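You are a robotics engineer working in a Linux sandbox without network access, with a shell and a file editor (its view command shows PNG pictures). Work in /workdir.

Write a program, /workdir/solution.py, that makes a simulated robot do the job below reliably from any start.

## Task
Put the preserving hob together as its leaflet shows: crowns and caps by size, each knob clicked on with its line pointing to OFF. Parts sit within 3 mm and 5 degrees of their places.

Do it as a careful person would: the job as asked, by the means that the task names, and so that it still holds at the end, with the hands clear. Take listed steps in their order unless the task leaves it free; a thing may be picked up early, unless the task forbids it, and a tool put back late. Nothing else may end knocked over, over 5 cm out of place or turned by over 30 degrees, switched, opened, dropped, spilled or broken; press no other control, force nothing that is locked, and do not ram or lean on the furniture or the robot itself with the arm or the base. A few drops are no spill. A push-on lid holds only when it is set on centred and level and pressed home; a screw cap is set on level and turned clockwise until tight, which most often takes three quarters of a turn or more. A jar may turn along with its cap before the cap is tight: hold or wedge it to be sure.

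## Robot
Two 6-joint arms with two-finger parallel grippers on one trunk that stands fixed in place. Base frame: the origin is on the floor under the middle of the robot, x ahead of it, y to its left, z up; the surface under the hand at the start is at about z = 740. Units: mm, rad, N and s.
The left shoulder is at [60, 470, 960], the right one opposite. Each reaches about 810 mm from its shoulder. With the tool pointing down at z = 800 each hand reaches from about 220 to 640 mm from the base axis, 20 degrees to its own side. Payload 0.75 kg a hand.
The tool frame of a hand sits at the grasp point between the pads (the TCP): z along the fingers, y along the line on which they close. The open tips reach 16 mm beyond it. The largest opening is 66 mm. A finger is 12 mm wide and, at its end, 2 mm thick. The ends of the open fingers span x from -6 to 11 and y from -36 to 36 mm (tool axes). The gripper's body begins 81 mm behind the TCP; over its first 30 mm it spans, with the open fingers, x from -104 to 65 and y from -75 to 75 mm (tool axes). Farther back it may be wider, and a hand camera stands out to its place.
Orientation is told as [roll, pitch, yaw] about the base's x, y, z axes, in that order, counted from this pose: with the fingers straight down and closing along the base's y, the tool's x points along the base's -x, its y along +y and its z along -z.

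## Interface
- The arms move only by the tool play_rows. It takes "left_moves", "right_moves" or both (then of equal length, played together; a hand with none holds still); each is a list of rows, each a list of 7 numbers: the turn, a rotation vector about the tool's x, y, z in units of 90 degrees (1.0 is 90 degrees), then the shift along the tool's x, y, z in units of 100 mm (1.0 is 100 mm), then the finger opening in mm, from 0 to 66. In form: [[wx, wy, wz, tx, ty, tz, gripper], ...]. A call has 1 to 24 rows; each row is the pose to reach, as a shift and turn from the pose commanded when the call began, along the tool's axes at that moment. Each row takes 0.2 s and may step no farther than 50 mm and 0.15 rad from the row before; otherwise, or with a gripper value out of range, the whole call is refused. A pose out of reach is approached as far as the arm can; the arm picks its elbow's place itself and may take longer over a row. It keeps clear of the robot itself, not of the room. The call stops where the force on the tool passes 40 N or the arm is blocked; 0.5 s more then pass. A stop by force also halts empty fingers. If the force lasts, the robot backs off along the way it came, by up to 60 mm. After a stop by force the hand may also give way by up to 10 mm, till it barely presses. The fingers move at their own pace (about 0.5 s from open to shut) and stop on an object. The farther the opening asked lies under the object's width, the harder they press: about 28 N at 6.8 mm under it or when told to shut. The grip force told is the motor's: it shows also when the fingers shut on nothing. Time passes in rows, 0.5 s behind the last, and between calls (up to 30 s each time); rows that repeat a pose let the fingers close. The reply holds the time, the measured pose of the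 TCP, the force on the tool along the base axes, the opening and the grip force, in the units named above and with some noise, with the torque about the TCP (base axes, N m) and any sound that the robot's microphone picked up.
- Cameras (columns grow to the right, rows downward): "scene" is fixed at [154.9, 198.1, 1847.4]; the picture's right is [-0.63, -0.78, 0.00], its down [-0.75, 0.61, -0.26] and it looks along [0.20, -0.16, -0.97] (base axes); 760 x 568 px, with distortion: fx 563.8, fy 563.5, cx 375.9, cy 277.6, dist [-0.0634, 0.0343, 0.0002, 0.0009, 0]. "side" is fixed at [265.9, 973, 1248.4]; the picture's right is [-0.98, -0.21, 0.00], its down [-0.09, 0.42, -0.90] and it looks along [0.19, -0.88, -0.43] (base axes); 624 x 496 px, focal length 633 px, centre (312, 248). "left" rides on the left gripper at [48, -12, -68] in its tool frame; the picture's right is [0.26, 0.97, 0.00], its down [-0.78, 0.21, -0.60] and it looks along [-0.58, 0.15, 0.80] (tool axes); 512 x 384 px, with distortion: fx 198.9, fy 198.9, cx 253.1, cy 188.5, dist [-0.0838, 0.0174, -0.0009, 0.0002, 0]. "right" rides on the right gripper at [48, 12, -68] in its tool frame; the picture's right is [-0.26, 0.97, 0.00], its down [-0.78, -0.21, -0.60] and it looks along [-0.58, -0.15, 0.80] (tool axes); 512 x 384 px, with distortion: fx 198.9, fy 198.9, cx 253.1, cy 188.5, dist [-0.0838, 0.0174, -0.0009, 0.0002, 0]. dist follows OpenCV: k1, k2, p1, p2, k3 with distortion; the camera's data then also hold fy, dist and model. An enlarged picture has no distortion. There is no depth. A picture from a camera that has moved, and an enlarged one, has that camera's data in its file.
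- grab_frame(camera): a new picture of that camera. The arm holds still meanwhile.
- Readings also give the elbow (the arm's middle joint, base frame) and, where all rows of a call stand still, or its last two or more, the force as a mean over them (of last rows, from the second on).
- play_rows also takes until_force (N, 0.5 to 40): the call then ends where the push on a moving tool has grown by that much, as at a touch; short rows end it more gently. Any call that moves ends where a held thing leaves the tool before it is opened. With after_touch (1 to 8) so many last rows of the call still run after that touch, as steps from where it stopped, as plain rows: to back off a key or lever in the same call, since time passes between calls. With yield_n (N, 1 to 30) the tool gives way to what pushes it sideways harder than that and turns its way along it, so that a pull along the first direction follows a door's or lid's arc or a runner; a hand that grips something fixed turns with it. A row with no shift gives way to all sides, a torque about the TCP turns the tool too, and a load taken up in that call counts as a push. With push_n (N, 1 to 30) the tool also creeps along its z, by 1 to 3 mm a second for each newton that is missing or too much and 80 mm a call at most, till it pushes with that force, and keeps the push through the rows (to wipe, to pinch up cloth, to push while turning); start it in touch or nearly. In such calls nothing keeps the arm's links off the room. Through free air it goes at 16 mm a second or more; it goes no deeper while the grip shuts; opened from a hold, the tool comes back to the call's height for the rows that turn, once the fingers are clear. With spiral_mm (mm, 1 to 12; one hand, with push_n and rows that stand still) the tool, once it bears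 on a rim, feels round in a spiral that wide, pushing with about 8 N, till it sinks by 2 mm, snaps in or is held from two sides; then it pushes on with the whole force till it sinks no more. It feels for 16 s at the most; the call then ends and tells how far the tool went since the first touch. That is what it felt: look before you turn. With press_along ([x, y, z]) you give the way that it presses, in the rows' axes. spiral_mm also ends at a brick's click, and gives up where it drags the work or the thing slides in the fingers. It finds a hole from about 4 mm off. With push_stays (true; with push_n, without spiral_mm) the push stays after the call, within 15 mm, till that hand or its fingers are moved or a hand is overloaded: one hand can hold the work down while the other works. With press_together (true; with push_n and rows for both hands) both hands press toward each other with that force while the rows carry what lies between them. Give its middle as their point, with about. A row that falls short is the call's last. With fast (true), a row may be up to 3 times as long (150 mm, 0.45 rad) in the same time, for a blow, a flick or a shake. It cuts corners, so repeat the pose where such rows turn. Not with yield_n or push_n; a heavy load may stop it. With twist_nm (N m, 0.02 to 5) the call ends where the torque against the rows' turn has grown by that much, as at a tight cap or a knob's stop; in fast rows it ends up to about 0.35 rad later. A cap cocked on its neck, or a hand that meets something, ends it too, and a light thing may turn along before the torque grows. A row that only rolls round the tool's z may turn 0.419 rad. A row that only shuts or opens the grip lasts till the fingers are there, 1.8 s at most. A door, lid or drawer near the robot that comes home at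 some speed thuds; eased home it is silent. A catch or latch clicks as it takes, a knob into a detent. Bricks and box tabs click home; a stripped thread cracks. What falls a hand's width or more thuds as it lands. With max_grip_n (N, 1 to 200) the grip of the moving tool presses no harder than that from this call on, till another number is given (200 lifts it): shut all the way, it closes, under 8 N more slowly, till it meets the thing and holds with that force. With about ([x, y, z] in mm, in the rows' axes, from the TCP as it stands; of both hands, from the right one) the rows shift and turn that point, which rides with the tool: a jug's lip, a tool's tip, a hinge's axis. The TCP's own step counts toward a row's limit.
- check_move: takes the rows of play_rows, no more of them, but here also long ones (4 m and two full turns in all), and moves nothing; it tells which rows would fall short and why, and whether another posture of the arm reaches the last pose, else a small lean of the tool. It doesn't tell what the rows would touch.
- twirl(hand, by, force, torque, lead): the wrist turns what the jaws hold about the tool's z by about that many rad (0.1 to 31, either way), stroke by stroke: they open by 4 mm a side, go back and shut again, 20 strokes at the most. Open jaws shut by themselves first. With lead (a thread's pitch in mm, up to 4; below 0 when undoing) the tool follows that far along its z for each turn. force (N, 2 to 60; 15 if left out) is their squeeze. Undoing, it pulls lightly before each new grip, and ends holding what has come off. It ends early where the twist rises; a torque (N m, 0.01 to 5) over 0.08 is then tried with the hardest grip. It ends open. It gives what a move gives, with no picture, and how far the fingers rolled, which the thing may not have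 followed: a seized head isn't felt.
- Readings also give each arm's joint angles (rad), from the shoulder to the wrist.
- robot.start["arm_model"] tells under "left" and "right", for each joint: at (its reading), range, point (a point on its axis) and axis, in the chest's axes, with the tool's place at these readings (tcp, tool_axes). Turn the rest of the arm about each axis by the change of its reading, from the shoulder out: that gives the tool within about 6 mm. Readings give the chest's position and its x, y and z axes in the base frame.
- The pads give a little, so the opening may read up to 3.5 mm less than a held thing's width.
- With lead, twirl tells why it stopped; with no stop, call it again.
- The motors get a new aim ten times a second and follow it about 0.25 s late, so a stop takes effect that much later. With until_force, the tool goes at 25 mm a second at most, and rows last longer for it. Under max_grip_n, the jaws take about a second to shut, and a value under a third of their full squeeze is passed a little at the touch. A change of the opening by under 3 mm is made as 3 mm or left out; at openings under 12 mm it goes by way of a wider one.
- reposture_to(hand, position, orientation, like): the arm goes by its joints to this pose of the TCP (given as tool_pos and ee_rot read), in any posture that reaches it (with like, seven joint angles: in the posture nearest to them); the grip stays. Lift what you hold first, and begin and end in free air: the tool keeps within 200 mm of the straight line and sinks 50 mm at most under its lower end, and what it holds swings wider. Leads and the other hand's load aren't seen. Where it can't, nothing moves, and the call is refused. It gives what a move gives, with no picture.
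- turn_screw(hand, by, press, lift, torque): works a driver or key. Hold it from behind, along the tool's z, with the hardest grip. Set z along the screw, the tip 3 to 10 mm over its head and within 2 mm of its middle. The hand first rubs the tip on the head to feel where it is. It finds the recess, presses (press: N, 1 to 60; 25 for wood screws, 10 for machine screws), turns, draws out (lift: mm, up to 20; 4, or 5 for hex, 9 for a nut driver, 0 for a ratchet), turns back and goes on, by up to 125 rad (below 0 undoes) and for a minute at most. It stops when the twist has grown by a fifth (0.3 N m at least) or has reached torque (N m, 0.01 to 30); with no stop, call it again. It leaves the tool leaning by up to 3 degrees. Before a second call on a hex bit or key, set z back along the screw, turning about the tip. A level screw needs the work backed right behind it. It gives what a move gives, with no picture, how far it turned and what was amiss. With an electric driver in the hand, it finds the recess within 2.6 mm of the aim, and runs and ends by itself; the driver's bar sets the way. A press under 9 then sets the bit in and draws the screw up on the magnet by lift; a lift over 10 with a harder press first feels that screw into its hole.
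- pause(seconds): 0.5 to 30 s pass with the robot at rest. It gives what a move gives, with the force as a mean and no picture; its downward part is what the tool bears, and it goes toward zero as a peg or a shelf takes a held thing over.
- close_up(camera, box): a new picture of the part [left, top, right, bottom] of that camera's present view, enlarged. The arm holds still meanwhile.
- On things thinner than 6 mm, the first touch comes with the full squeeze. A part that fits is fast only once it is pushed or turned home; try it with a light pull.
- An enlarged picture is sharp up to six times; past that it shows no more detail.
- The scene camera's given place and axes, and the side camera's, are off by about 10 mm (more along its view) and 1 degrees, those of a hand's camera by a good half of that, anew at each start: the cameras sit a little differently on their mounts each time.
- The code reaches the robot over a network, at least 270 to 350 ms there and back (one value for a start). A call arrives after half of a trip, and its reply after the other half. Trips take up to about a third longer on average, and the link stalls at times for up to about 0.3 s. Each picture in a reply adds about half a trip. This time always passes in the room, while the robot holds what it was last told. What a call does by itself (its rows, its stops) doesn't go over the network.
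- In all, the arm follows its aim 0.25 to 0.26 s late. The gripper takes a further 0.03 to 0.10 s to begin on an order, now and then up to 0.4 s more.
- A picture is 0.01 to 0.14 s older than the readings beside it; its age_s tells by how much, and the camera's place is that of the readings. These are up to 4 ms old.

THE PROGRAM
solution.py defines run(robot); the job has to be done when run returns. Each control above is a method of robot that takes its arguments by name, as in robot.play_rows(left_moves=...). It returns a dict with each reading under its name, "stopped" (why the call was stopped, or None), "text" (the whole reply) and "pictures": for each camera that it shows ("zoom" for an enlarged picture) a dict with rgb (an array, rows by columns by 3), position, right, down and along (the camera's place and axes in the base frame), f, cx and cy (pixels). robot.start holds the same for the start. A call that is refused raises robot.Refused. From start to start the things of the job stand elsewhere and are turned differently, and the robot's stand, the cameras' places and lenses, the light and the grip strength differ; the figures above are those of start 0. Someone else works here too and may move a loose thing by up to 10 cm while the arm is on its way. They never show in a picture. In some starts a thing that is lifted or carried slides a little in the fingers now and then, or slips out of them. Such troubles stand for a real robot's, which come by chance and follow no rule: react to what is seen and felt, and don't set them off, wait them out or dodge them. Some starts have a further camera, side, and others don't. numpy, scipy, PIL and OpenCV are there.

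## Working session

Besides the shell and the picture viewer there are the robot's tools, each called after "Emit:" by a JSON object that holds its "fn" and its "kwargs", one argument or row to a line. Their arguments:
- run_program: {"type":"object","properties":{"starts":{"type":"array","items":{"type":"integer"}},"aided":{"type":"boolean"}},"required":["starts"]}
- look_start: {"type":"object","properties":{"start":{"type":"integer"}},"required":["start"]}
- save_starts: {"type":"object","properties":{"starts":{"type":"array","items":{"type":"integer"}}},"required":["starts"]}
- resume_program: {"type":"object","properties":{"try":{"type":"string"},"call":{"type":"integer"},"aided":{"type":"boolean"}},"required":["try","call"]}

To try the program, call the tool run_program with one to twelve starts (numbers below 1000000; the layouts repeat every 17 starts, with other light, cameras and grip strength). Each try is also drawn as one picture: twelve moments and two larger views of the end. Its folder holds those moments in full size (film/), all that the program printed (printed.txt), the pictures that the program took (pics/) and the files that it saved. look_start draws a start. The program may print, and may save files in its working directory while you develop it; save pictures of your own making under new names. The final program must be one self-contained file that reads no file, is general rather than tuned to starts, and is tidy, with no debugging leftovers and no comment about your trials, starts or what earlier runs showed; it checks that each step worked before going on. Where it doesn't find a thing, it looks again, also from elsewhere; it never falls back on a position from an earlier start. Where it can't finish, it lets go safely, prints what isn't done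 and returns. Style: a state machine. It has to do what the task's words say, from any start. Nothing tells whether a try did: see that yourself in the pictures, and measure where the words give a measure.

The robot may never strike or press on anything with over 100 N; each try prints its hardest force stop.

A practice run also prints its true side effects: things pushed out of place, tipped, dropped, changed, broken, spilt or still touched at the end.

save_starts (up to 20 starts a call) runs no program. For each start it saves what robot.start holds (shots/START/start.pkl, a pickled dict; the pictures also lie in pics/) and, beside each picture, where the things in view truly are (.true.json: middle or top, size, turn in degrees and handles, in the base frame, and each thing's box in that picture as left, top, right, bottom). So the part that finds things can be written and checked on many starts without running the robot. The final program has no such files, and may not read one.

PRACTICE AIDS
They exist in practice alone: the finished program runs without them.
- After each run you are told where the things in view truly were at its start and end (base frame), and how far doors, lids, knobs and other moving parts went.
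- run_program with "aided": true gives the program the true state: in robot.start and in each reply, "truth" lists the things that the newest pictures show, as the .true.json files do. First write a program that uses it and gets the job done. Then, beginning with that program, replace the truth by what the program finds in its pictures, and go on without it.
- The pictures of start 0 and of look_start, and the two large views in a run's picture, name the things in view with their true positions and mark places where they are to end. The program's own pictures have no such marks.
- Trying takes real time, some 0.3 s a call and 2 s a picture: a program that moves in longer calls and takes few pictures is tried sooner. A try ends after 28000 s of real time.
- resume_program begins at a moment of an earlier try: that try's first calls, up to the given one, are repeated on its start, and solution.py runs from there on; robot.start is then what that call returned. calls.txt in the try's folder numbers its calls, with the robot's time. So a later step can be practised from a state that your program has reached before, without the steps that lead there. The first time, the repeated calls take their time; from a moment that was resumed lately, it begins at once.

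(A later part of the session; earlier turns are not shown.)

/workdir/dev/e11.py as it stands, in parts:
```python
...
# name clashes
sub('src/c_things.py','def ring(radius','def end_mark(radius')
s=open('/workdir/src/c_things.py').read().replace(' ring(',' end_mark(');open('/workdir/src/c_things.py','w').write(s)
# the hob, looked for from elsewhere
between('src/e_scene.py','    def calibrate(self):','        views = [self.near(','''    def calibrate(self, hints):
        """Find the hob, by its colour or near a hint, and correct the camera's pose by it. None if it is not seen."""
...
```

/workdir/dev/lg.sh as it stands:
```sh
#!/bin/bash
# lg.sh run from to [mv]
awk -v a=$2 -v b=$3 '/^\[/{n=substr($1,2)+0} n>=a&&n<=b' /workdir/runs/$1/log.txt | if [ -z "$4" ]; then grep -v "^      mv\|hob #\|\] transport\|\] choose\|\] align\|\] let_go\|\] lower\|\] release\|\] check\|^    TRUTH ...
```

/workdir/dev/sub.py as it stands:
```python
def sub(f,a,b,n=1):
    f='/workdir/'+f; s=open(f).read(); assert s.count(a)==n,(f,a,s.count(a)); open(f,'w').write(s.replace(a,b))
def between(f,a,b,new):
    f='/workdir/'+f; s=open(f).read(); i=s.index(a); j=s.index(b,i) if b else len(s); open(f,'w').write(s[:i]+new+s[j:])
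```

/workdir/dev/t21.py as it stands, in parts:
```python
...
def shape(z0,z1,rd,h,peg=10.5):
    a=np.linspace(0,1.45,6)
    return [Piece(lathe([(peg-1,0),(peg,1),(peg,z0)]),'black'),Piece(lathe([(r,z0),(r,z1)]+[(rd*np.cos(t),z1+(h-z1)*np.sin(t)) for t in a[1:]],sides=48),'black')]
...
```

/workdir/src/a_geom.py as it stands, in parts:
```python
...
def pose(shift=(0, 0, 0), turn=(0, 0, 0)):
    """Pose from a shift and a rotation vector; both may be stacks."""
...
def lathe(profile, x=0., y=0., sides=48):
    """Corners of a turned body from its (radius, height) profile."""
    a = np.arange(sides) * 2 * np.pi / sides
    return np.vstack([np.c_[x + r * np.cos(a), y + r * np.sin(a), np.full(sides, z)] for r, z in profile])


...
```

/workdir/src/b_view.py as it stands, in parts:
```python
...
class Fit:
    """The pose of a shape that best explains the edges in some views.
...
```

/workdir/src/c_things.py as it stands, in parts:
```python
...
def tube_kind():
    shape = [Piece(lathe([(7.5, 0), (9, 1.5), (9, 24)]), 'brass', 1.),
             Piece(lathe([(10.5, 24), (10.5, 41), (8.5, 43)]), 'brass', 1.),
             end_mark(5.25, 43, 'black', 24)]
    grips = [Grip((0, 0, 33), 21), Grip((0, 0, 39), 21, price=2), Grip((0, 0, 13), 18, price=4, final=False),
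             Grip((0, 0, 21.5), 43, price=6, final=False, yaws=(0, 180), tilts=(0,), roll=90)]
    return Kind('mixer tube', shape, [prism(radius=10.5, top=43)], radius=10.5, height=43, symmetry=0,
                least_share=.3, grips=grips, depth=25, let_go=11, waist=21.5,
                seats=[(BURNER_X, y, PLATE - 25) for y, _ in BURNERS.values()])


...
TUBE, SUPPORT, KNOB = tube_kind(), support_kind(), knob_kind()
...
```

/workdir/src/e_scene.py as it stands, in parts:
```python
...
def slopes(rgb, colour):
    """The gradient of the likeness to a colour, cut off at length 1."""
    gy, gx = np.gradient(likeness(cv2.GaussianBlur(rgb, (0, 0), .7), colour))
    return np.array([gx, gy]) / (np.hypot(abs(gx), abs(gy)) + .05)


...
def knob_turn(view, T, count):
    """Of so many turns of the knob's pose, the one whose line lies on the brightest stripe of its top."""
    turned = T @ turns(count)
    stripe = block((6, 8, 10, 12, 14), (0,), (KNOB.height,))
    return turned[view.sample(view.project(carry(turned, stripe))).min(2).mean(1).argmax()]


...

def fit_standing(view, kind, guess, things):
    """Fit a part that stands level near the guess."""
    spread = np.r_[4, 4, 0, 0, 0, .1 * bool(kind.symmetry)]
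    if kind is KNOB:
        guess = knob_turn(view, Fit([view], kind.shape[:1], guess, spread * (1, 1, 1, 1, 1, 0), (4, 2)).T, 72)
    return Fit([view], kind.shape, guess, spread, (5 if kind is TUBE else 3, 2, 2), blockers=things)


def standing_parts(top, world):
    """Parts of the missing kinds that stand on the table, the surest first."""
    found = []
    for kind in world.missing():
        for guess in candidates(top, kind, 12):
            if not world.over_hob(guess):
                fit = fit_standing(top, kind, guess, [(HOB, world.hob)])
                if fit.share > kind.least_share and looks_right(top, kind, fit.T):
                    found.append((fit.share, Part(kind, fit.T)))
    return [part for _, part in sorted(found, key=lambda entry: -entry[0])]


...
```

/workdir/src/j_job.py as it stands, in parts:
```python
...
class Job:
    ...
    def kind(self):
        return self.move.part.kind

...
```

```bash
cd /workdir/dev; python3 - <<'EOF'
from sub import *
between('src/e_scene.py','def fit_standing(','def standing_parts(','''def fit_standing(view, kind, guess, things):
    """Fit a part that stands level near the guess; shadows may have led the guess astray by some millimetres."""
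    spread = np.r_[4, 4, 0, 0, 0, .1 * bool(kind.symmetry)]

    def fit(T):
        if kind is KNOB:
            T = knob_turn(view, Fit([view], kind.shape[:1], T, spread * (1, 1, 1, 1, 1, 0), (4, 2)).T, 72)
        return Fit([view], kind.shape, T, spread, (5 if kind is TUBE else 3, 2, 2), blockers=things)

    first = fit(guess)
    others = pose(lathe([(4.5, 0)], sides=6)) @ guess if .2 < first.share < .85 else []
    return max([first, *map(fit, others)], key=Fit.evidence)


''')
sub('src/e_scene.py',"np.hypot(abs(gx), abs(gy)) + .05)","np.hypot(abs(gx), abs(gy)) + (.12 if colour == 'black' else .05))")
sub('src/c_things.py',"least_share=.3,","least_share=.4,")
EOF
./lg.sh 017_start51 975 1010 | grep "HARN\|fallen\|STOP\|SOUND" | cut -c1-150; ./lg.sh 017_start43 285 720 | grep "HARN\|fallen\|STOP\|SOUND\|approach\|SETB\|stand #" | cut -c1-150 | head -70
```

```text
 HARNESS drop knob 0.57 [408.9 -71.1 820.9]
 SOUND 989 ['heard: thud, thud']
 fallen? knob [361.5 -95.1 750. ] 19 share 0.00 n 0 at [353. -88.8 767. ] lean 180
 SETBACK 2 in mishap -> let_go
[308 426s 274r] approach medium crown right tilt 8 from [521.1 -252.8 740. ] to [529.1 -115.9 788. ] seat 0 cost 1.2
 stand #43 pic313 medium crown share 0.83 n 188 x [0.1 0. 0. 0.1 -0.2 0. ] lean 179.6
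 SETBACK 3 in approach -> choose
[312 439s 281r] approach medium crown right tilt 45 from [520.8 -252.2 766.1] to [330.6 -16.4 765. ] seat None cost 22.9
 stand #44 pic317 medium crown share 0.86 n 165 x [0.2 0.2 -0.5 -0. -0.9 -0. ] lean 178.9
 stand #45 pic320 medium crown share 0.84 n 162 x [0.2 -0.1 -0. -0.1 -0. -0. ] lean 178.9
[349 489s 309r] approach medium crown left tilt 0 from [330.6 -16.4 765. ] to [366.7 56.3 765. ] seat None cost 15.3
 fallen? medium crown [330.5 -3.9 765. ] 30 share 0.53 n 118 at [334.9 -15.4 762.6] lean 90
 stand #49 pic354 medium crown share 0.25 n 55 x [-1.2 3. 0.1 3.4 -1.4 -0. ] lean 91.4
 SETBACK 4 in approach -> survey
 fallen? medium crown [521.6 -245.4 750. ] 36 share 0.36 n 65 at [538.3 -271.4 746.4] lean 20
 fallen? medium crown [338.6 -0.4 750. ] 34 share 0.47 n 94 at [337.6 0.5 746.3] lean 20
 fallen? medium crown [521.6 -245.4 750. ] 36 share 0.34 n 78 at [557.8 -263.2 765. ] lean 90
 fallen? medium crown [338.6 -0.4 750. ] 34 share 0.49 n 101 at [334.6 -1.6 746.3] lean 20
[415 582s 362r] approach small crown right tilt 29 from [530.9 -388.1 740. ] to [528.4 9.1 788. ] seat 0 cost 3.4
 stand #50 pic420 small crown share 0.95 n 127 x [-0.4 -0.1 2.2 0. 0.1 0. ] lean 0.1
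 stand #51 pic423 small crown share 0.93 n 124 x [0. -0.2 -0. 0.1 -0. 0. ] lean 0.2
 stand #57 pic448 small crown share 0.84 n 96 x [0.9 0.5 1. 0. 0. -0. ] lean 0.2
 fallen? medium crown [521.3 -246.8 750. ] 36 share 0.28 n 64 at [533.6 -282.4 765.1] lean 90
 fallen? medium crown [339. -0.4 750. ] 34 share 0.46 n 106 at [328.6 14.4 765. ] lean 90
 fallen? medium crown [530.8 -373.5 750. ] 34 share 0.18 n 35 at [504. -327.9 765. ] lean 90
 fallen? medium crown [530.9 8.7 802. ] 15 share 0.59 n 122 at [511.7 13.1 819.4] lean 20
[459 645s 398r] approach large crown right tilt 0 from [549.6 -300.6 740. ] to [342.4 8.1 740. ] seat None cost 4.5
 stand #59 pic464 large crown share 0.93 n 172 x [0. -0.2 1. -0.1 -0.3 0. ] lean 0.3
 stand #60 pic467 large crown share 0.94 n 176 x [-0.1 0.1 0.1 -0. 0.1 0. ] lean 0.3
[497 702s 429r] approach large crown left tilt 8 from [328.7 129.3 740. ] to [527.8 134.1 788. ] seat 0 cost 1.1
 stand #66 pic502 large crown share 0.96 n 186 x [0.2 -0.1 1.1 0.1 -0. 0. ] lean 0.1
 stand #67 pic505 large crown share 0.93 n 182 x [0.2 -0.1 0. 0.1 0. -0. ] lean 0.2
 stand #73 pic542 large crown share 0.67 n 109 x [0.1 -0.2 0.7 -0.1 0. -0. ] lean 0.2
[551 780s 474r] approach medium crown right tilt 8 from [327. 38.3 740. ] to [529.1 -115.9 788. ] seat 0 cost 1.1
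 stand #75 pic556 medium crown share 0.89 n 210 x [0.1 0. 0. 0.1 -0.3 -0. ] lean 179.7
 SETBACK 5 in approach -> choose
[555 792s 479r] approach medium crown left tilt 45 from [328.8 37.3 765.8] to [341.9 116.6 765. ] seat None cost 20.3
 stand #76 pic562 medium crown share 0.89 n 172 x [0.3 -0.6 0.2 -0. -0.1 0. ] lean 179.7
 stand #77 pic565 medium crown share 0.94 n 187 x [-0.1 0.3 -0.1 0. 0. -0. ] lean 179.7
 SETBACK 6 in mishap -> replan
[636 905s 552r] approach medium crown right tilt 40 from [342.4 20.6 765. ] to [529.1 -115.9 788. ] seat 0 cost 8.6
 stand #93 pic642 medium crown share 0.83 n 188 x [0.5 6.3 3. -0.4 0.1 -0. ] lean 90.1
 stand #94 pic645 medium crown share 0.66 n 148 x [1.6 0. -1. 0.3 2.2 -0. ] lean 92.3
 stand #100 pic676 medium crown share 0.90 n 146 x [0.7 -0.7 0.2 -0.1 0.1 -0. ] lean 0.0
[685 976s 600r] approach medium cap right tilt 8 from [460.8 -347.4 740. ] to [529.1 -115.9 807. ] seat 0 cost 1.8
 stand #102 pic690 medium cap share 0.97 n 101 x [0.1 0.2 1. 0. -0.1 -0. ] lean 0.1
 stand #103 pic693 medium cap share 0.99 n 103 x [0.1 -0. -0.2 -0. -0. 0. ] lean 0.1
 HARNESS drop cap 0.98 [527.9 -120.1 840. ]
 SOUND 702 ['heard: thud']
 SETBACK 7 in mishap -> let_go
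 fallen? medium cap [457.9 -340.2 750. ] 26 share 0.00 n 0 at [427.1 -339.5 766. ] lean 90
 fallen? medium cap [533.6 -119.2 802. ] 10 share 0.31 n 46 at [527.2 -104. 831. ] lean 90
```

```bash
cd /workdir; wc -l src/*.py; ls dev runs | head -150
```

```text
  144 src/a_geom.py
  170 src/b_view.py
  164 src/c_things.py
   90 src/d_arm.py
  274 src/e_scene.py
  203 src/f_move.py
  296 src/g_plan.py
  122 src/h_look.py
  426 src/j_job.py
 1889 total
dev:
base.py
build.py
cache
cal.pkl
cal1.py
cal13.pkl
cal2.py
carry.py
dbg.py
drops.py
e1.py
e10.py
e11.py
e2.py
e3.py
e4.py
e5.py
e6.py
e7.py
e8.py
e9.py
fing0.py
fing1.py
fing2.py
fing3.py
fing4.py
fixedcams.pkl
fr.py
geo1.py
geo2.py
hobfit0.py
kin.py
knobs.py
lg.sh
lib.py
ov.py
ov2.py
pics.py
replay.py
sheet.py
src_012
sub.py
t1.py
t10.py
t11.py
t12.py
t13.py
t14.py
t15.py
t16.py
t17.py
t18.py
t19.py
t2.py
t20.py
t21.py
t22.py
t23.py
t24.py
t25.py
t26.py
t27.py
t28.py
t29.py
t3.py
t30.py
t31.py
t32.py
t33.py
t34.py
t35.py
t36.py
t37.py
t38.py
t4.py
t5.py
t6.py
t7.py
t8.py
t9.py
v1.py
v2.py
v3.py
vis.py
x1.py
x2.py

runs:
002_start2
003_start13
004_start13
005_start12
005_start4
005_start6
005_start9
006_start6
007_start0
007_start1
007_start10
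007_start11
007_start14
007_start15
007_start16
007_start2
007_start3
007_start5
007_start7
007_start8
008_start0
008_start3
009_start1
009_start10
009_start2
010_start1
011_start1
012_start1
012_start10
012_start11
012_start15
012_start2
012_start4
012_start5
012_start7
013_start10
013_start11
013_start13
013_start15
013_start2
013_start4
013_start5
013_start7
014_start0
014_start1
014_start11
014_start2
014_start3
014_start4
014_start6
014_start7
015_start20
015_start21
015_start22
015_start23
015_start24
015_start25
015_start26
015_start27
015_start28
015_start29
```

```bash
cd /workdir; cat src/j_job.py
```

```text
# ---------------------------------------------------------------- the job

MOST_SETBACKS = 40      # in the whole job
MOST_TRIES = 4          # at placing a part without gripping it anew


class Job:
    """A state machine: each state is a method that does its step, checks it and returns the next state."""

    def __init__(self, robot):
        self.robot = robot
        self.arms = {side: Arm(robot, side) for side in SHOULDERS}
        self.scene = SceneCamera(robot)
        self.hints = []             # where the hand cameras have seen something like the hob
        self.world = None
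        self.top = None             # the newest view from above
        self.before = None          # the last one in which no part was missing or astray
        self.step = STEPS[0]        # the step of the leaflet that is in hand
        self.doubted = []           # seated parts that need a closer look
        self.searched = False       # whether the hand cameras have looked for what is missing
        self.move = None
        self.held = None            # the part's pose in the hand
        self.aim = None             # the move's target as the moving arm sees it
        self.tries = self.setbacks = 0

    def run(self):
        state = self.start
        while state:
            try:
                state = state()
            except (self.robot.Refused, ValueError):      # a refused call, or a fit without a solution
                state = self.setback(self.let_go if self.move else self.start)

    # ---- helpers

    @property
    def arm(self):
        return self.arms[self.move.side]

    @property
    def kind(self):
        return self.move.part.kind

    def setback(self, state, weight=1):
        self.setbacks += weight
        return state if self.setbacks < MOST_SETBACKS else self.give_up

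    def snagged(self, T, state):
        """A setback with the part at T: from now on other ways of holding it there are preferred."""
        self.world.snags.append(T @ self.move.grasp.T)
        return self.setback(state)

    def travel(self, arm, end, step=42.):
        """Take a hand, with what it holds, up, across and down to a pose."""
        points, carried, margin = hand_points(max(arm.width(), arm.opening)), None, 16
        if self.held is not None:
            points = np.vstack([points, carry(self.held, part_points(self.kind))])
            carried, margin = self.move.part, 16 + 10 * self.tries
        if not arm.synced:
            arm.sync()
        path = self.world.route(arm.side, arm.hand(), end, points, self.world.prisms(carried), margin)
        if path[0, 2, 3] - arm.hand()[2, 3] > 3 and not arm.shift(path[0], step):
            return False
        return arm.follow(path, step) and (path[-1, 2, 3] - end[2, 3] < 3 or arm.shift(end, step))

    def park(self, but=None):
        for arm in self.arms.values():
            for _ in range(3):
                if arm is not but and apart(arm.hand(), arm.parking()) > 30:
                    self.travel(arm, arm.parking())

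    def above(self, T, margin):
        """The hand's pose that has the fingertips by a margin higher than the part at T, ready to grasp it."""
        hand = T @ self.move.grasp.T
        return pose((top_of(self.kind, T) + margin - hand[2, 3]) * UP) @ hand

    def over(self, height, aside=(0, 0)):
        """The hand's pose that has the held part at a height over its target."""
        hand = pose((*aside, height)) @ self.aim @ inv(self.held)
        return self.arm.within_reach(hand, self.held[:3, 3])

    def height(self):
        """Of the held part over its target."""
        return (self.arm.hand() @ self.held - self.aim)[2, 3]

    def holding(self):
        return self.arm.opening == 0 and -5 < self.arm.width() - self.move.grasp.grip.width < 2.5

    def pivoted(self):
        """Whether the part has turned in the hand since the move was planned."""
        return np.linalg.norm(twist(self.held @ self.move.grasp.T)[3:]) > .1

    def look_at_held(self):
        """Bring the part's pose in the hand up to date, as far as it can be seen. Gives the fit and the views."""
        fit, views = see_held(self.arm, self.kind, self.held, self.world.blockers(self.arm.hand(), self.move.part))
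        if fit.share > .5:
            self.held = inv(views[-1].hand) @ fit.T
        return fit, views

    def measure(self, fit, views):
        """Find the target in the views; gives the pose of the fitted part in the target's frame."""
        move, world = self.move, self.world
        on_hand = inv(views[-1].hand) @ fit.T
        hob = see_hob(self.arm, views, world.hob, world.things(move.target, move.part) + [(self.kind.shape, fit.T)])
        self.aim = move.target if hob is None else hob @ inv(world.hob) @ move.target
        return inv(self.aim) @ self.arm.calibration.hand(views[-1].q) @ on_hand

    def sink(self, start, floor, aside=(0, 0)):
        """Lower the held part step by step until it is at the floor's height or rests on something."""
        goal = start
        while goal > floor - 3:
            goal = max(min(goal, self.height()) - 7, floor - 3)
            if not self.arm.shift(self.over(goal, aside), 4, free=False):
                return False
            if self.height() > max(goal + 3.5, floor + 4):
                break
        return True

    # ---- getting ready

    def start(self):
        """Take both arms out of the scene camera's sight."""
        for arm in self.arms.values():
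            arm.sync()
            if not arm.swing(arm.parking()):
                return self.setback(self.start)
        return self.find_hob

    def find_hob(self):
        """Find the hob, the leaflet and the table's edge with the scene camera."""
        hob = self.scene.calibrate(self.hints)
        if hob is None:
            return self.setback(self.seek_hob, 10)
        top = self.scene.overview()
        self.world = World(self.arms, hob, find_leaflet(top, hob), table_front(top, hob))
        return self.calibrate

    def seek_hob(self):
        """Look for the hob from elsewhere, with the hand cameras."""
        self.hints = []
        for arm in self.arms.values():
            for end in lookout_poses(arm.side):
                arm.swing(end)
                self.hints += rough_hob(arm.look())
            arm.swing(arm.parking())
        return self.start

    def calibrate(self):
        """Let each hand camera see the hob from several sides, to learn where the hands truly are."""
        for arm in self.arms.values():
            views = []
            for end in sight_poses(arm.side, self.world.hob):
                arm.swing(pose(-5 * (self.setbacks % 4) * UP) @ end)
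                views.append(arm.look())
            done = calibrate_arm(arm, views, self.world.hob)
            arm.swing(arm.parking())
            if not done:
                return self.setback(self.calibrate)
        return self.survey

    # ---- keeping track of the parts

    def survey(self):
        """Find the loose parts anew with the scene camera."""
        self.park()
        world, self.top = self.world, self.scene.overview()
        known, world.parts = world.loose(), [part for part in world.parts if part.seat is not None]
        world.admit(standing_parts(self.top, world))
        for part in world.loose():
            part.relays = max([other.relays for other in known if apart(other.T, part.T) < 20], default=0)
        world.admit(known)
        if world.missing() and self.before:
            world.admit(fallen_parts(self.top, self.before, world))
        if not world.missing():
            self.searched = False
            self.before = self.before if any(map(world.astray, world.loose())) and self.before else self.top
        return self.choose

    def search(self):
        """Look for missing parts from close above with the hand cameras."""
        world, self.searched = self.world, True
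        for arm in self.arms.values():
            self.park(but=arm)
            arm.opening = OPEN
            for end in search_poses(arm.side):
                if world.missing() and self.travel(arm, end):
                    whole = arm.look()
                    top = from_above([arm.look_closer(whole, whole.on_plane([(20, 0), (490, 280)], TABLE))])
                    world.admit(standing_parts(top, world))
        world.phantoms = []
        return self.survey

    def choose(self):
        """Pick the easiest move of the leaflet's present step; a part that has been moved before goes first."""
        world = self.world
        step = next((step for step in STEPS if any(world.free_seats(kind) for kind in step)), None)
        if step is not self.step:
            self.step = step
            return self.verify
        if step is None:
            return None
        if world.missing() and not self.searched:
            return self.search
        due = [part for part in world.loose() if part.kind in step]
        begun = [part for part in due if part.relays or world.astray(part)]
        self.move = world.best_move(begun) or world.best_move(due) or world.make_room(due)
        if self.move is None:
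            for part in due:
                world.lose(part)
            world.phantoms += due
            self.searched = False
            return self.setback(self.survey, 5)
        self.tries = 0
        return self.approach

    def verify(self):
        """Between the steps, see that all seated parts that show from above are still in place."""
        seated = [part for part in self.world.parts if part.seat is not None]
        covered = lambda part: part.kind in [TUBE] + CROWNS and any(
            apart(other.T, part.T) < 10 and other.T[2, 3] > part.T[2, 3] for other in seated)
        self.doubted = [part for part in seated if not covered(part) and not stands_there(self.top, part, self.world)]
        return self.review

    def review(self):
        """Take a hand camera to the next seated part that is in doubt."""
        if not self.doubted:
            self.park()
            return self.choose
        self.move = self.doubted.pop().move
        self.park(but=self.arm)
        self.aim = self.move.target
        hand = self.aim @ self.move.grasp.T
        self.travel(self.arm, pose((TABLE + DECK + SUPPORT.height + 22 - hand[2, 3]) * UP) @ hand)
        return self.inspect

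    # ---- moving one part

    def approach(self):
        """Bring the open hand over the part and find it from there, twice."""
        move, arm, world = self.move, self.arm, self.world
        self.park(but=arm)
        arm.opening = move.opening(WIDE)
        tilt = .01 if lean(move.source) < .03 else .08
        for margin, doubt in ((48, 6), (20, 3)):
            if not (self.travel(arm, self.above(move.source, margin)) if doubt > 3
                    else arm.shift(self.above(move.source, margin))):
                return self.snagged(move.source, self.survey)
            fit, _ = see_part(arm, world, move.part, move.source, doubt, tilt)
            if fit.share < .5:
                world.lose(move.part)
                world.phantoms.append(move.part)
                return self.snagged(move.source, self.survey)
            if not alike(move.source, fit.T):
                move.part.T = fit.T
                return self.snagged(move.source, self.choose)
            move.source = fit.T
        return self.grasp

    def grasp(self):
        """Go down round the part, shut the fingers, lift it and see how it sits in them."""
        move, arm = self.move, self.arm
        hand = move.source @ move.grasp.T
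        if not (arm.settle(self.above(move.source, 6), (1.3, 1.3, 3, .02), 5) and arm.shift(hand, 10, free=False)):
            return self.snagged(move.source, self.let_go)
        if arm.hand()[2, 3] - hand[2, 3] > 7.5 or not arm.settle(hand, (1.4, 1.4, 1.6, .03), 4):
            return self.snagged(move.source, self.let_go)
        held = inv(arm.hand()) @ move.source
        self.held = pose((0, -carry(held, [move.grasp.grip.point])[0, 1], 0)) @ held
        arm.grip(0)
        arm.heard = ''
        if not self.holding():
            return self.snagged(move.source, self.let_go)
        if not arm.shift(pose((30 if self.kind is SUPPORT else 20) * UP) @ hand, 10):
            return self.mishap
        self.look_at_held()
        return self.transport

    def transport(self):
        if self.pivoted():
            return self.replan
        self.aim = self.move.target
        return self.align if self.travel(self.arm, self.over(self.kind.depth + 16), 32) else self.mishap

    def replan(self):
        """Choose the target anew for the part as it now sits in the hand; after too many tries, on the table."""
        move = self.move
        move.grasp = Grasp(inv(self.held), move.grasp.grip)
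        other = self.world.plan(move.part, holding=move, direct=self.tries < MOST_TRIES)
        if other is None:
            move.target, move.seat = move.source, None
        self.move = other or move
        return self.transport

    def align(self):
        """Over the target, see both the part in the hand and the hob."""
        self.measure(*self.look_at_held())
        return self.replan if self.pivoted() else self.lower

    def lower(self):
        """Let the part sink onto its target; where it catches on a rim, lift it a little and try again."""
        arm, seated = self.arm, self.move.seat is not None
        depth, floor = (self.kind.depth, self.kind.let_go) if seated else (0, 0)
        rim = depth
        for hop in range(5):
            aside = .5 * (hop > 1) * np.array([np.cos(2.1 * hop), np.sin(2.1 * hop)])
            if not (arm.shift(self.over(rim + (6 if hop else 9)), 10)
                    and arm.settle(self.over(rim + 3.5, aside), (.8, .8, 1.5, .015), 3, self.held[:3, 3])
                    and self.sink(rim + 2, floor, aside) and self.holding()):
                return self.mishap
            if not seated:
                arm.relax()
                return self.release
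            if self.height() < floor + 4.2:
                return self.check
            rim = min(depth, self.height())
        return self.back_off

    def check(self):
        """Before letting go, see that the part is in its seat."""
        held = self.held
        fit, views = self.look_at_held()
        off = self.measure(fit, views)
        middle = carry(off, [self.kind.height / 2 * UP])[0]
        if fit.share > .6 and (np.linalg.norm(middle[:2]) > 3.5 or off[2, 3] > self.kind.let_go + 4.5):
            return self.back_off
        self.held = held
        return self.press if self.kind is KNOB else self.release

    def press(self):
        """Push the knob down until it clicks."""
        arm = self.arm
        for depth in np.arange(10, 60, 4):
            if arm.clicked() or arm.push() > 33 or not arm.shift(self.over(-depth), 5, free=False):
                break
        arm.relax()
        return self.release if arm.clicked() else self.tug

    def tug(self):
        """Without a click, a light pull tells whether the knob is fast."""
        height = self.height()
        if not (self.arm.shift(self.over(height + 8), 4, free=False) and self.holding()):
            return self.mishap
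        if self.height() > height + 3.5:
            return self.back_off
        self.arm.relax()
        return self.release

    def release(self):
        move, part = self.move, self.move.part
        self.arm.grip(move.opening(NARROW))
        self.held = None
        part.T, part.seat, part.move = move.target, move.seat, move
        part.relays += move.seat is None
        self.arm.shift(pose((self.above(self.aim, 18) - self.arm.hand())[2, 3] * UP) @ self.arm.hand(), 15)
        return self.survey if move.seat is None else self.inspect

    def inspect(self):
        """With the hand clear, measure how the part sits; one that is amiss counts as loose again."""
        part, world = self.move.part, self.world
        self.arm.grip(OPEN)
        fit, views = see_part(self.arm, world, part, self.aim, 3, .04)
        off = self.measure(fit, views)
        turned = abs(wrap(heading(off), 2 * np.pi / part.kind.symmetry)) if part.kind.symmetry else 0
        tilted = lean(off) > (.03 if part.kind is SUPPORT else .075)
        if fit.share < .5:
            world.lose(part)
            return self.setback(self.survey)
        if part.seat is None or np.linalg.norm(off[:2, 3]) > 2.7 or abs(off[2, 3] - .5) > 2.2 or tilted or turned > .07:
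            part.T, part.seat = self.move.target @ off, None
            return self.snagged(self.move.target, self.choose)
        return self.review if self.doubted else self.survey

    # ---- when a step has not worked

    def back_off(self):
        """Lift the part off its target for another try."""
        self.arm.shift(self.over(self.kind.depth + 14), 10)
        return self.retry(self.align) if self.holding() else self.mishap

    def mishap(self):
        """A move was stopped or blocked: go on if the part is still in the hand."""
        if not self.holding():
            return self.setback(self.let_go)
        self.arm.shift(pose(20 * UP) @ self.arm.hand(), 10)
        self.look_at_held()
        return self.retry(self.transport)

    def retry(self, state):
        self.tries += 1
        if self.tries > MOST_TRIES + 2:
            return self.setback(self.let_go)
        return self.snagged(self.move.target, self.replan) if self.tries == MOST_TRIES else state

    def free_hand(self):
        """Set down whatever the hand holds, right where it is, open the fingers and rise."""
        arm = self.arm
        if self.held is not None and self.holding():
            self.aim = arm.hand() @ self.held
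            self.sink(0, TABLE - carry(self.aim, part_points(self.kind))[:, 2].min())
        if self.held is not None:
            self.world.lose(self.move.part)
        self.held = None
        arm.grip(self.move.opening(WIDE))
        arm.shift(pose(35 * UP) @ arm.hand(), 15)

    def let_go(self):
        self.free_hand()
        return self.survey

    def give_up(self):
        try:
            if self.move:
                self.free_hand()
                self.park()
        except (self.robot.Refused, ValueError):
            print('The arms could not be taken clear.')
        for kind in KINDS:
            count = len(self.world.free_seats(kind) if self.world else kind.seats)
            if count:
                print(f'Not done: {count} x {kind.name} not in place.')


def run(robot):
    Job(robot).run()
```

```bash
cd /workdir; cat src/e_scene.py
```

```text
# ---------------------------------------------------------------- the scene camera

WORK_AREA = np.array([(215., -580.), (860., 670.)])      # corners of the part of the table that is searched
MAP_SCALE = 1.4                                          # pixels per mm of the view from straight above


def zoom_box(picture, centre, factor):
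    """The box about a pixel that enlarges the picture by a factor."""
    size = np.array(picture['rgb'].shape[1::-1])
    half = size / factor / 2
    centre = np.clip(centre, half, size - half)
    return [int(v) for v in np.r_[centre - half, centre + half].round()]


def level(T, z):
    """The pose set upright at a height."""
    return pose((*T[:2, 3], z), (0, 0, heading(T)))


def rough_hob(view):
    """The poses of red patches of the hob's size."""
    red = cv2.morphologyEx((likeness(view.rgb, 'red') > .45).astype(np.uint8), cv2.MORPH_OPEN, np.ones((3, 3)))
    found = []
    for contour in cv2.findContours(red, cv2.RETR_EXTERNAL, cv2.CHAIN_APPROX_NONE)[0]:
        if len(contour) > 100:
            rim = view.on_plane(contour[:, 0], TABLE + .7 * DECK)[:, :2]
            centre, size, angle = cv2.minAreaRect(rim.astype(np.float32))
            misfit = abs(min(size) - 205) + abs(max(size) - 395)
            if misfit < 90 and (WORK_AREA[0] < centre).all() and (centre < WORK_AREA[1]).all():
                found.append(pose((*centre, TABLE), wrap(np.radians(angle + 90 * (size[0] > size[1])), np.pi) * UP))
    return found


def from_above(views):
    """Join enlarged views of one camera into a picture that looks straight down on the work area."""
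    eye = views[0].T[:3, 3]
    T = pose(eye)
    T[:3, :3] = [[0, -1, 0], [-1, 0, 0], [0, 0, -1]]
    width, height = ((WORK_AREA[1] - WORK_AREA[0])[::-1] * MAP_SCALE).astype(int)
    cy, cx = (WORK_AREA[1] - eye[:2]) * MAP_SCALE + .5
    rgb = np.full((height, width, 3), 128)
    top = View({'rgb': rgb, 'f': MAP_SCALE * (eye[2] - TABLE), 'cx': cx, 'cy': cy}, T, views[0].blockers)
    for view in views:
        warp = top.matrix @ T[:3, :3].T @ view.T[:3, :3] @ inv(view.matrix) @ [[1, 0, 2], [0, 1, 2], [0, 0, 1]]
        cv2.warpPerspective(view.rgb[2:-2, 2:-2], warp, (width, height), top.rgb, borderMode=cv2.BORDER_TRANSPARENT)
    return top


def table_front(top, hob):
    """How far in front of the hob's middle the table ends."""
    xs = -np.arange(140., 400.)
    points = carry(hob, block(xs, np.arange(-200., 200., 4.), (0,))).reshape(len(xs), -1, 3)
    rgb = np.log(top.sample(top.project(points)) + 10)
    step = np.median(np.linalg.norm(rgb[3:] - rgb[:-3], axis=2), axis=1)
    ends = (step > .3) | ~top.shows(points[3:]).all(1)
    return -xs[ends.argmax() if ends.any() else -1]


def find_leaflet(top, hob):
    """The pose of the leaflet's foot, behind the hob."""
    fits = [Fit([top], LEAFLET, hob @ pose((x, y, 0), (0, 0, yaw)), np.r_[40, 40, 0, 0, 0, .15], (40, 25, 12, 6, 3))
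            for x in (150, 200) for y in (-100, -50, 0, 50, 100) for yaw in (-.13, .13)]
    return max(fits, key=lambda fit: fit.count).T


def flat_marks(kind):
    """Edges that look the same from anywhere above: their colour, height, and points and normals for each turn."""
    a = np.arange(24) * np.pi / 12
    ring = np.c_[np.cos(a), np.sin(a)]
    if kind is SUPPORT:
        side = np.array([(x, y, nx, 0) for x, nx in ((55.5, 1), (47.3, -1)) for y in (-40, -27, -14, 14, 27, 40)])
        turns = np.arange(20) * np.pi / 40
        frames = [spin(2, turn + np.arange(4) * np.pi / 2)[:, :2, :2].transpose(0, 2, 1) for turn in turns]
        return 'black', 4, [(t, np.vstack(side[:, :2] @ f), np.vstack(side[:, 2:] @ f)) for t, f in zip(turns, frames)]
    if kind in CROWNS:
        return 'grey', 25, [(0, np.vstack([ring * kind.radius, ring * 12]), np.vstack([ring, ring]))]
    return ('brass', 34, [(0, ring * 10.5, ring)]) if kind is TUBE else ('black', 9, [(0, ring * kind.radius, ring)])


def slopes(rgb, colour):
    """The gradient of the likeness to a colour, cut off at length 1."""
    gy, gx = np.gradient(likeness(cv2.GaussianBlur(rgb, (0, 0), .7), colour))
    return np.array([gx, gy]) / (np.hypot(abs(gx), abs(gy)) + (.12 if colour == 'black' else .05))


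def shrunk(view, factor):
    return cv2.resize(view.rgb, None, fx=1 / factor, fy=1 / factor, interpolation=cv2.INTER_AREA)


def candidates(top, kind, count):
    """The most likely poses of a kind of part that stands on the table."""
    colour, height, hypotheses = flat_marks(kind)
    small = shrunk(top, 2)
    gx, gy = np.pad(slopes(small, colour), ((0, 0), (70, 70), (70, 70)))
    scale = top.scale((TABLE + height) * UP) / 2
    scores = np.zeros((len(hypotheses), *small.shape[:2]), np.float32)
    for score, (_, points, normals) in zip(scores, hypotheses):
        for (row, column), (nx, ny) in zip((70 - points * scale).round().astype(int), normals):
            window = np.s_[row:row + small.shape[0], column:column + small.shape[1]]
            drop = gy[window] * np.float32(nx) + gx[window] * np.float32(ny)
            score += abs(drop) if colour == 'grey' else drop
    best = scores.max(0) / len(hypotheses[0][1])
    rows, columns = np.nonzero((best >= cv2.dilate(best, np.ones((11, 11)))) & (best > .22))
    order = np.argsort(-best[rows, columns])[:count]
    return [pose((*top.on_plane((2 * column + .5, 2 * row + .5), TABLE + height)[0, :2], TABLE),
                 (0, 0, hypotheses[scores[:, row, column].argmax()][0]))
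            for row, column in zip(rows[order], columns[order])]


def knob_turn(view, T, count):
    """Of so many turns of the knob's pose, the one whose line lies on the brightest stripe of its top."""
    turned = T @ turns(count)
    stripe = block((6, 8, 10, 12, 14), (0,), (KNOB.height,))
    return turned[view.sample(view.project(carry(turned, stripe))).min(2).mean(1).argmax()]


def looks_right(view, kind, T):
    """Whether the picture has the colours that a loose part of this kind would give it."""
    def ring(radius, z):
        return view.sample(view.project(carry(T, lathe([(radius, z)], sides=16)))[None])[0]

    def light(radius, z):
        return np.median(ring(radius, z).max(1))

    def brass(radius, z):
        return np.median(likeness(ring(radius, z), 'brass'))

    around = np.percentile(ring(kind.radius + 14, 9).max(1), 70)
    if kind is TUBE:
        return brass(7.5, 43) > brass(25, 43) + .1 and light(2.5, 43) < .7 * light(7.5, 43)
    if kind in CROWNS:
        return light(6, 25) < .8 * light(17, 25) and light(17, 25) > .55 * around
    return kind is SUPPORT or light(.75 * kind.radius, 13.5) < .68 * around


def fit_standing(view, kind, guess, things):
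    """Fit a part that stands level near the guess; shadows may have led the guess astray by some millimetres."""
    spread = np.r_[4, 4, 0, 0, 0, .1 * bool(kind.symmetry)]

    def fit(T):
        if kind is KNOB:
            T = knob_turn(view, Fit([view], kind.shape[:1], T, spread * (1, 1, 1, 1, 1, 0), (4, 2)).T, 72)
        return Fit([view], kind.shape, T, spread, (5 if kind is TUBE else 3, 2, 2), blockers=things)

    first = fit(guess)
    others = pose(lathe([(4.5, 0)], sides=6)) @ guess if .2 < first.share < .85 else []
    return max([first, *map(fit, others)], key=Fit.evidence)


def standing_parts(top, world):
    """Parts of the missing kinds that stand on the table, the surest first."""
    found = []
    for kind in world.missing():
        for guess in candidates(top, kind, 12):
            if not world.over_hob(guess):
                fit = fit_standing(top, kind, guess, [(HOB, world.hob)])
                if fit.share > kind.least_share and looks_right(top, kind, fit.T):
                    found.append((fit.share, Part(kind, fit.T)))
    return [part for _, part in sorted(found, key=lambda entry: -entry[0])]


def stands_there(top, part, world):
    """Whether the picture shows the part as it is believed to stand."""
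    fit = fit_standing(top, part.kind, part.T, world.blockers(part.T, part))
    turned = abs(heading(inv(part.T) @ fit.T))
    return fit.share > part.kind.least_share and apart(fit.T, part.T) < 3 and turned < .09


def attitudes(kind):
    """The ways in which a part may have come to lie."""
    leans = (0, 14, 28) if kind is SUPPORT else (0, 20, 90, 132, 180) if kind is KNOB else (0, 20, 90, 180)
    twists = np.arange(0, 90, 15) if kind is SUPPORT else np.arange(0, 360, 45) if kind is KNOB else [0]
    return [spin(2, np.radians(way)) @ spin(1, np.radians(angle)) @ spin(2, np.radians(turn))
            for angle in leans for turn in twists
            for way in (range(0, 360, 20 if angle == 90 and not kind.symmetry else 45) if angle % 180 else [0])]


def find_fallen(view, kind, middle, reach, world, without=None):
    """The best fit of a part that lies in any way within `reach` mm of a point, as the view has it."""
    px, things, factor = view.project(middle), world.blockers(pose(middle), without), max(1., 1.5 * view.scale(middle))
    small = shrunk(view, factor)
    slope = {piece.colour: slopes(small, piece.colour) for piece in kind.shape if piece.colour}
    steps = np.arange(-reach, reach + 1, 1.5)
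    shifts = block(steps, steps, (0,)) @ view.T[:3, :3].T
    guesses = []
    for z in world.floors(middle, kind.radius / 2, without):
        for T in attitudes(kind):
            points = carry(T, np.vstack([piece.corners for piece in kind.shape]))
            centre = (points.max(0) + points.min(0)) / 2
            height = z + centre[2] - points[:, 2].min()
            place = view.on_plane(px, height)[0]
            T = pose(place - centre) @ T
            point, normal, colours = outline(view, kind.shape, T)
            moved = view.project(place + shifts) - px
            score = np.zeros(len(shifts))
            some = slice(None, None, len(point) // 50 + 1)
            for at, (nx, ny), colour in zip(view.project(carry(T, point[some])), normal[some], colours[some]):
                column, row = np.clip((at + moved + .5) / factor, 0, np.array(small.shape[1::-1]) - 1).astype(int).T
                drop = -nx * slope[colour][0, row, column] - ny * slope[colour][1, row, column]
                score += abs(drop) if colour == 'grey' else drop
            shift = view.on_plane(px + moved[score.argmax()], height)[0] - place
            guesses.append((score.max() / max(len(point[some]), 20), pose(shift) @ T, pose(place + shift)))
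    guesses.sort(key=lambda guess: -guess[0])
    rocking = .15 if kind is KNOB else .02
    resting = max((Fit([view], kind.shape, T, np.r_[5, 5, .7, rocking, rocking, .2], (4, 2.5, 1.5, 1), pivot, things)
                   for _, T, pivot in guesses[:10]), key=Fit.merit)
    propped = Fit([view], kind.shape, resting.T, np.r_[[5] * 3, [.15] * 3], (4, 2.5, 1.5, 1), blockers=things)
    return propped if propped.merit() > 1.4 * resting.merit() else resting


def fallen_parts(top, before, world):
    """Parts of the missing kinds that lie where the picture has changed, the surest first."""
    now, then = (np.log(cv2.GaussianBlur(view.rgb, (0, 0), 2) + 20) for view in (top, before))
    change = now - then - np.median(now - then, axis=(0, 1))
    changed = cv2.morphologyEx((abs(change).max(2) > .15).astype(np.uint8), cv2.MORPH_CLOSE, np.ones((9, 9)))
    _, _, boxes, _ = cv2.connectedComponentsWithStats(changed)
    near = cv2.dilate(changed, np.ones((9, 9)))
    found = []
    for left, upper, width, height, area in sorted(boxes[1:], key=lambda box: -box[4])[:8]:
        for kind in world.missing() if area > 150 * MAP_SCALE ** 2 else ():
            reach = np.clip(max(width, height) / MAP_SCALE / 2 - kind.radius / 2, 10, 70)
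            high, low = (top.on_plane((left + width / 2, upper + height / 2), TABLE + z)[0] for z in (DECK + 20, 10))
            fit = find_fallen(top, kind, high if world.over_hob(pose(high)) else low, reach, world)
            column, row = np.clip(top.project(carry(fit.T, fit.points)), 0, top.size - 1).astype(int).T
            if fit.share > .5 and near[row, column].mean() > .6:
                found.append((fit.merit(), Part(kind, fit.T)))
    return [part for _, part in sorted(found, key=lambda entry: -entry[0])]


class SceneCamera:
    """The fixed camera, set right against the hob."""

    def __init__(self, robot):
        self.robot = robot
        self.T = camera_pose(robot.start['pictures']['scene'])

    def whole(self):
        self.frame = self.robot.grab_frame(camera='scene')['pictures']['scene']
        return View(self.frame, self.T)

    def enlarged(self, px, factor):
        reply = self.robot.close_up(camera='scene', box=zoom_box(self.frame, px, factor))
        return View(reply['pictures']['zoom'], self.T)

    def near(self, point, factor):
        return self.enlarged(View(self.frame, self.T).project(np.asarray(point)), factor)

    def calibrate(self, hints):
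        """Find the hob, by its colour or near a hint, and correct the camera's pose by it. None if it is not seen."""
        whole, spread = self.whole(), np.r_[25, 25, 35, [.025] * 3]
        guesses = rough_hob(whole) + [T for hint in hints for T in pose(block(*[(-30, 0, 30)] * 2, (0,))) @ hint]
        if not guesses:
            return None
        fit, guess = max(((Fit([whole], HOB, T, spread, (25, 15, 8, 4, 2), self.T), T) for T in guesses),
                         key=lambda entry: entry[0].count)
        views = [self.near(point, 4) for point in carry(fit.T, [(0, -110, DECK), (0, 110, DECK)])]
        fit = Fit(views, HOB, guess, spread, (5, 3, 1.5, .8, .5), self.T, begin=fit.T)
        if fit.share < .5:
            return None
        hob = level(fit.T, TABLE)
        self.T = hob @ inv(fit.T) @ self.T
        return hob

    def overview(self):
        """A sharp picture of the work area from straight above."""
        whole = self.whole()
        xs, ys = (np.linspace(low + 20, high - 60, 25) for low, high in WORK_AREA.T)
        px = whole.project(block(xs, ys, (TABLE,)))
        px = px[((px > 0) & (px < whole.size)).all(1)]
        step = whole.size / 3 - 8
        cells = np.unique(((px - px.min(0)) // step), axis=0)
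        return from_above([self.enlarged(px.min(0) + (cell + .5) * step, 3) for cell in cells])
```

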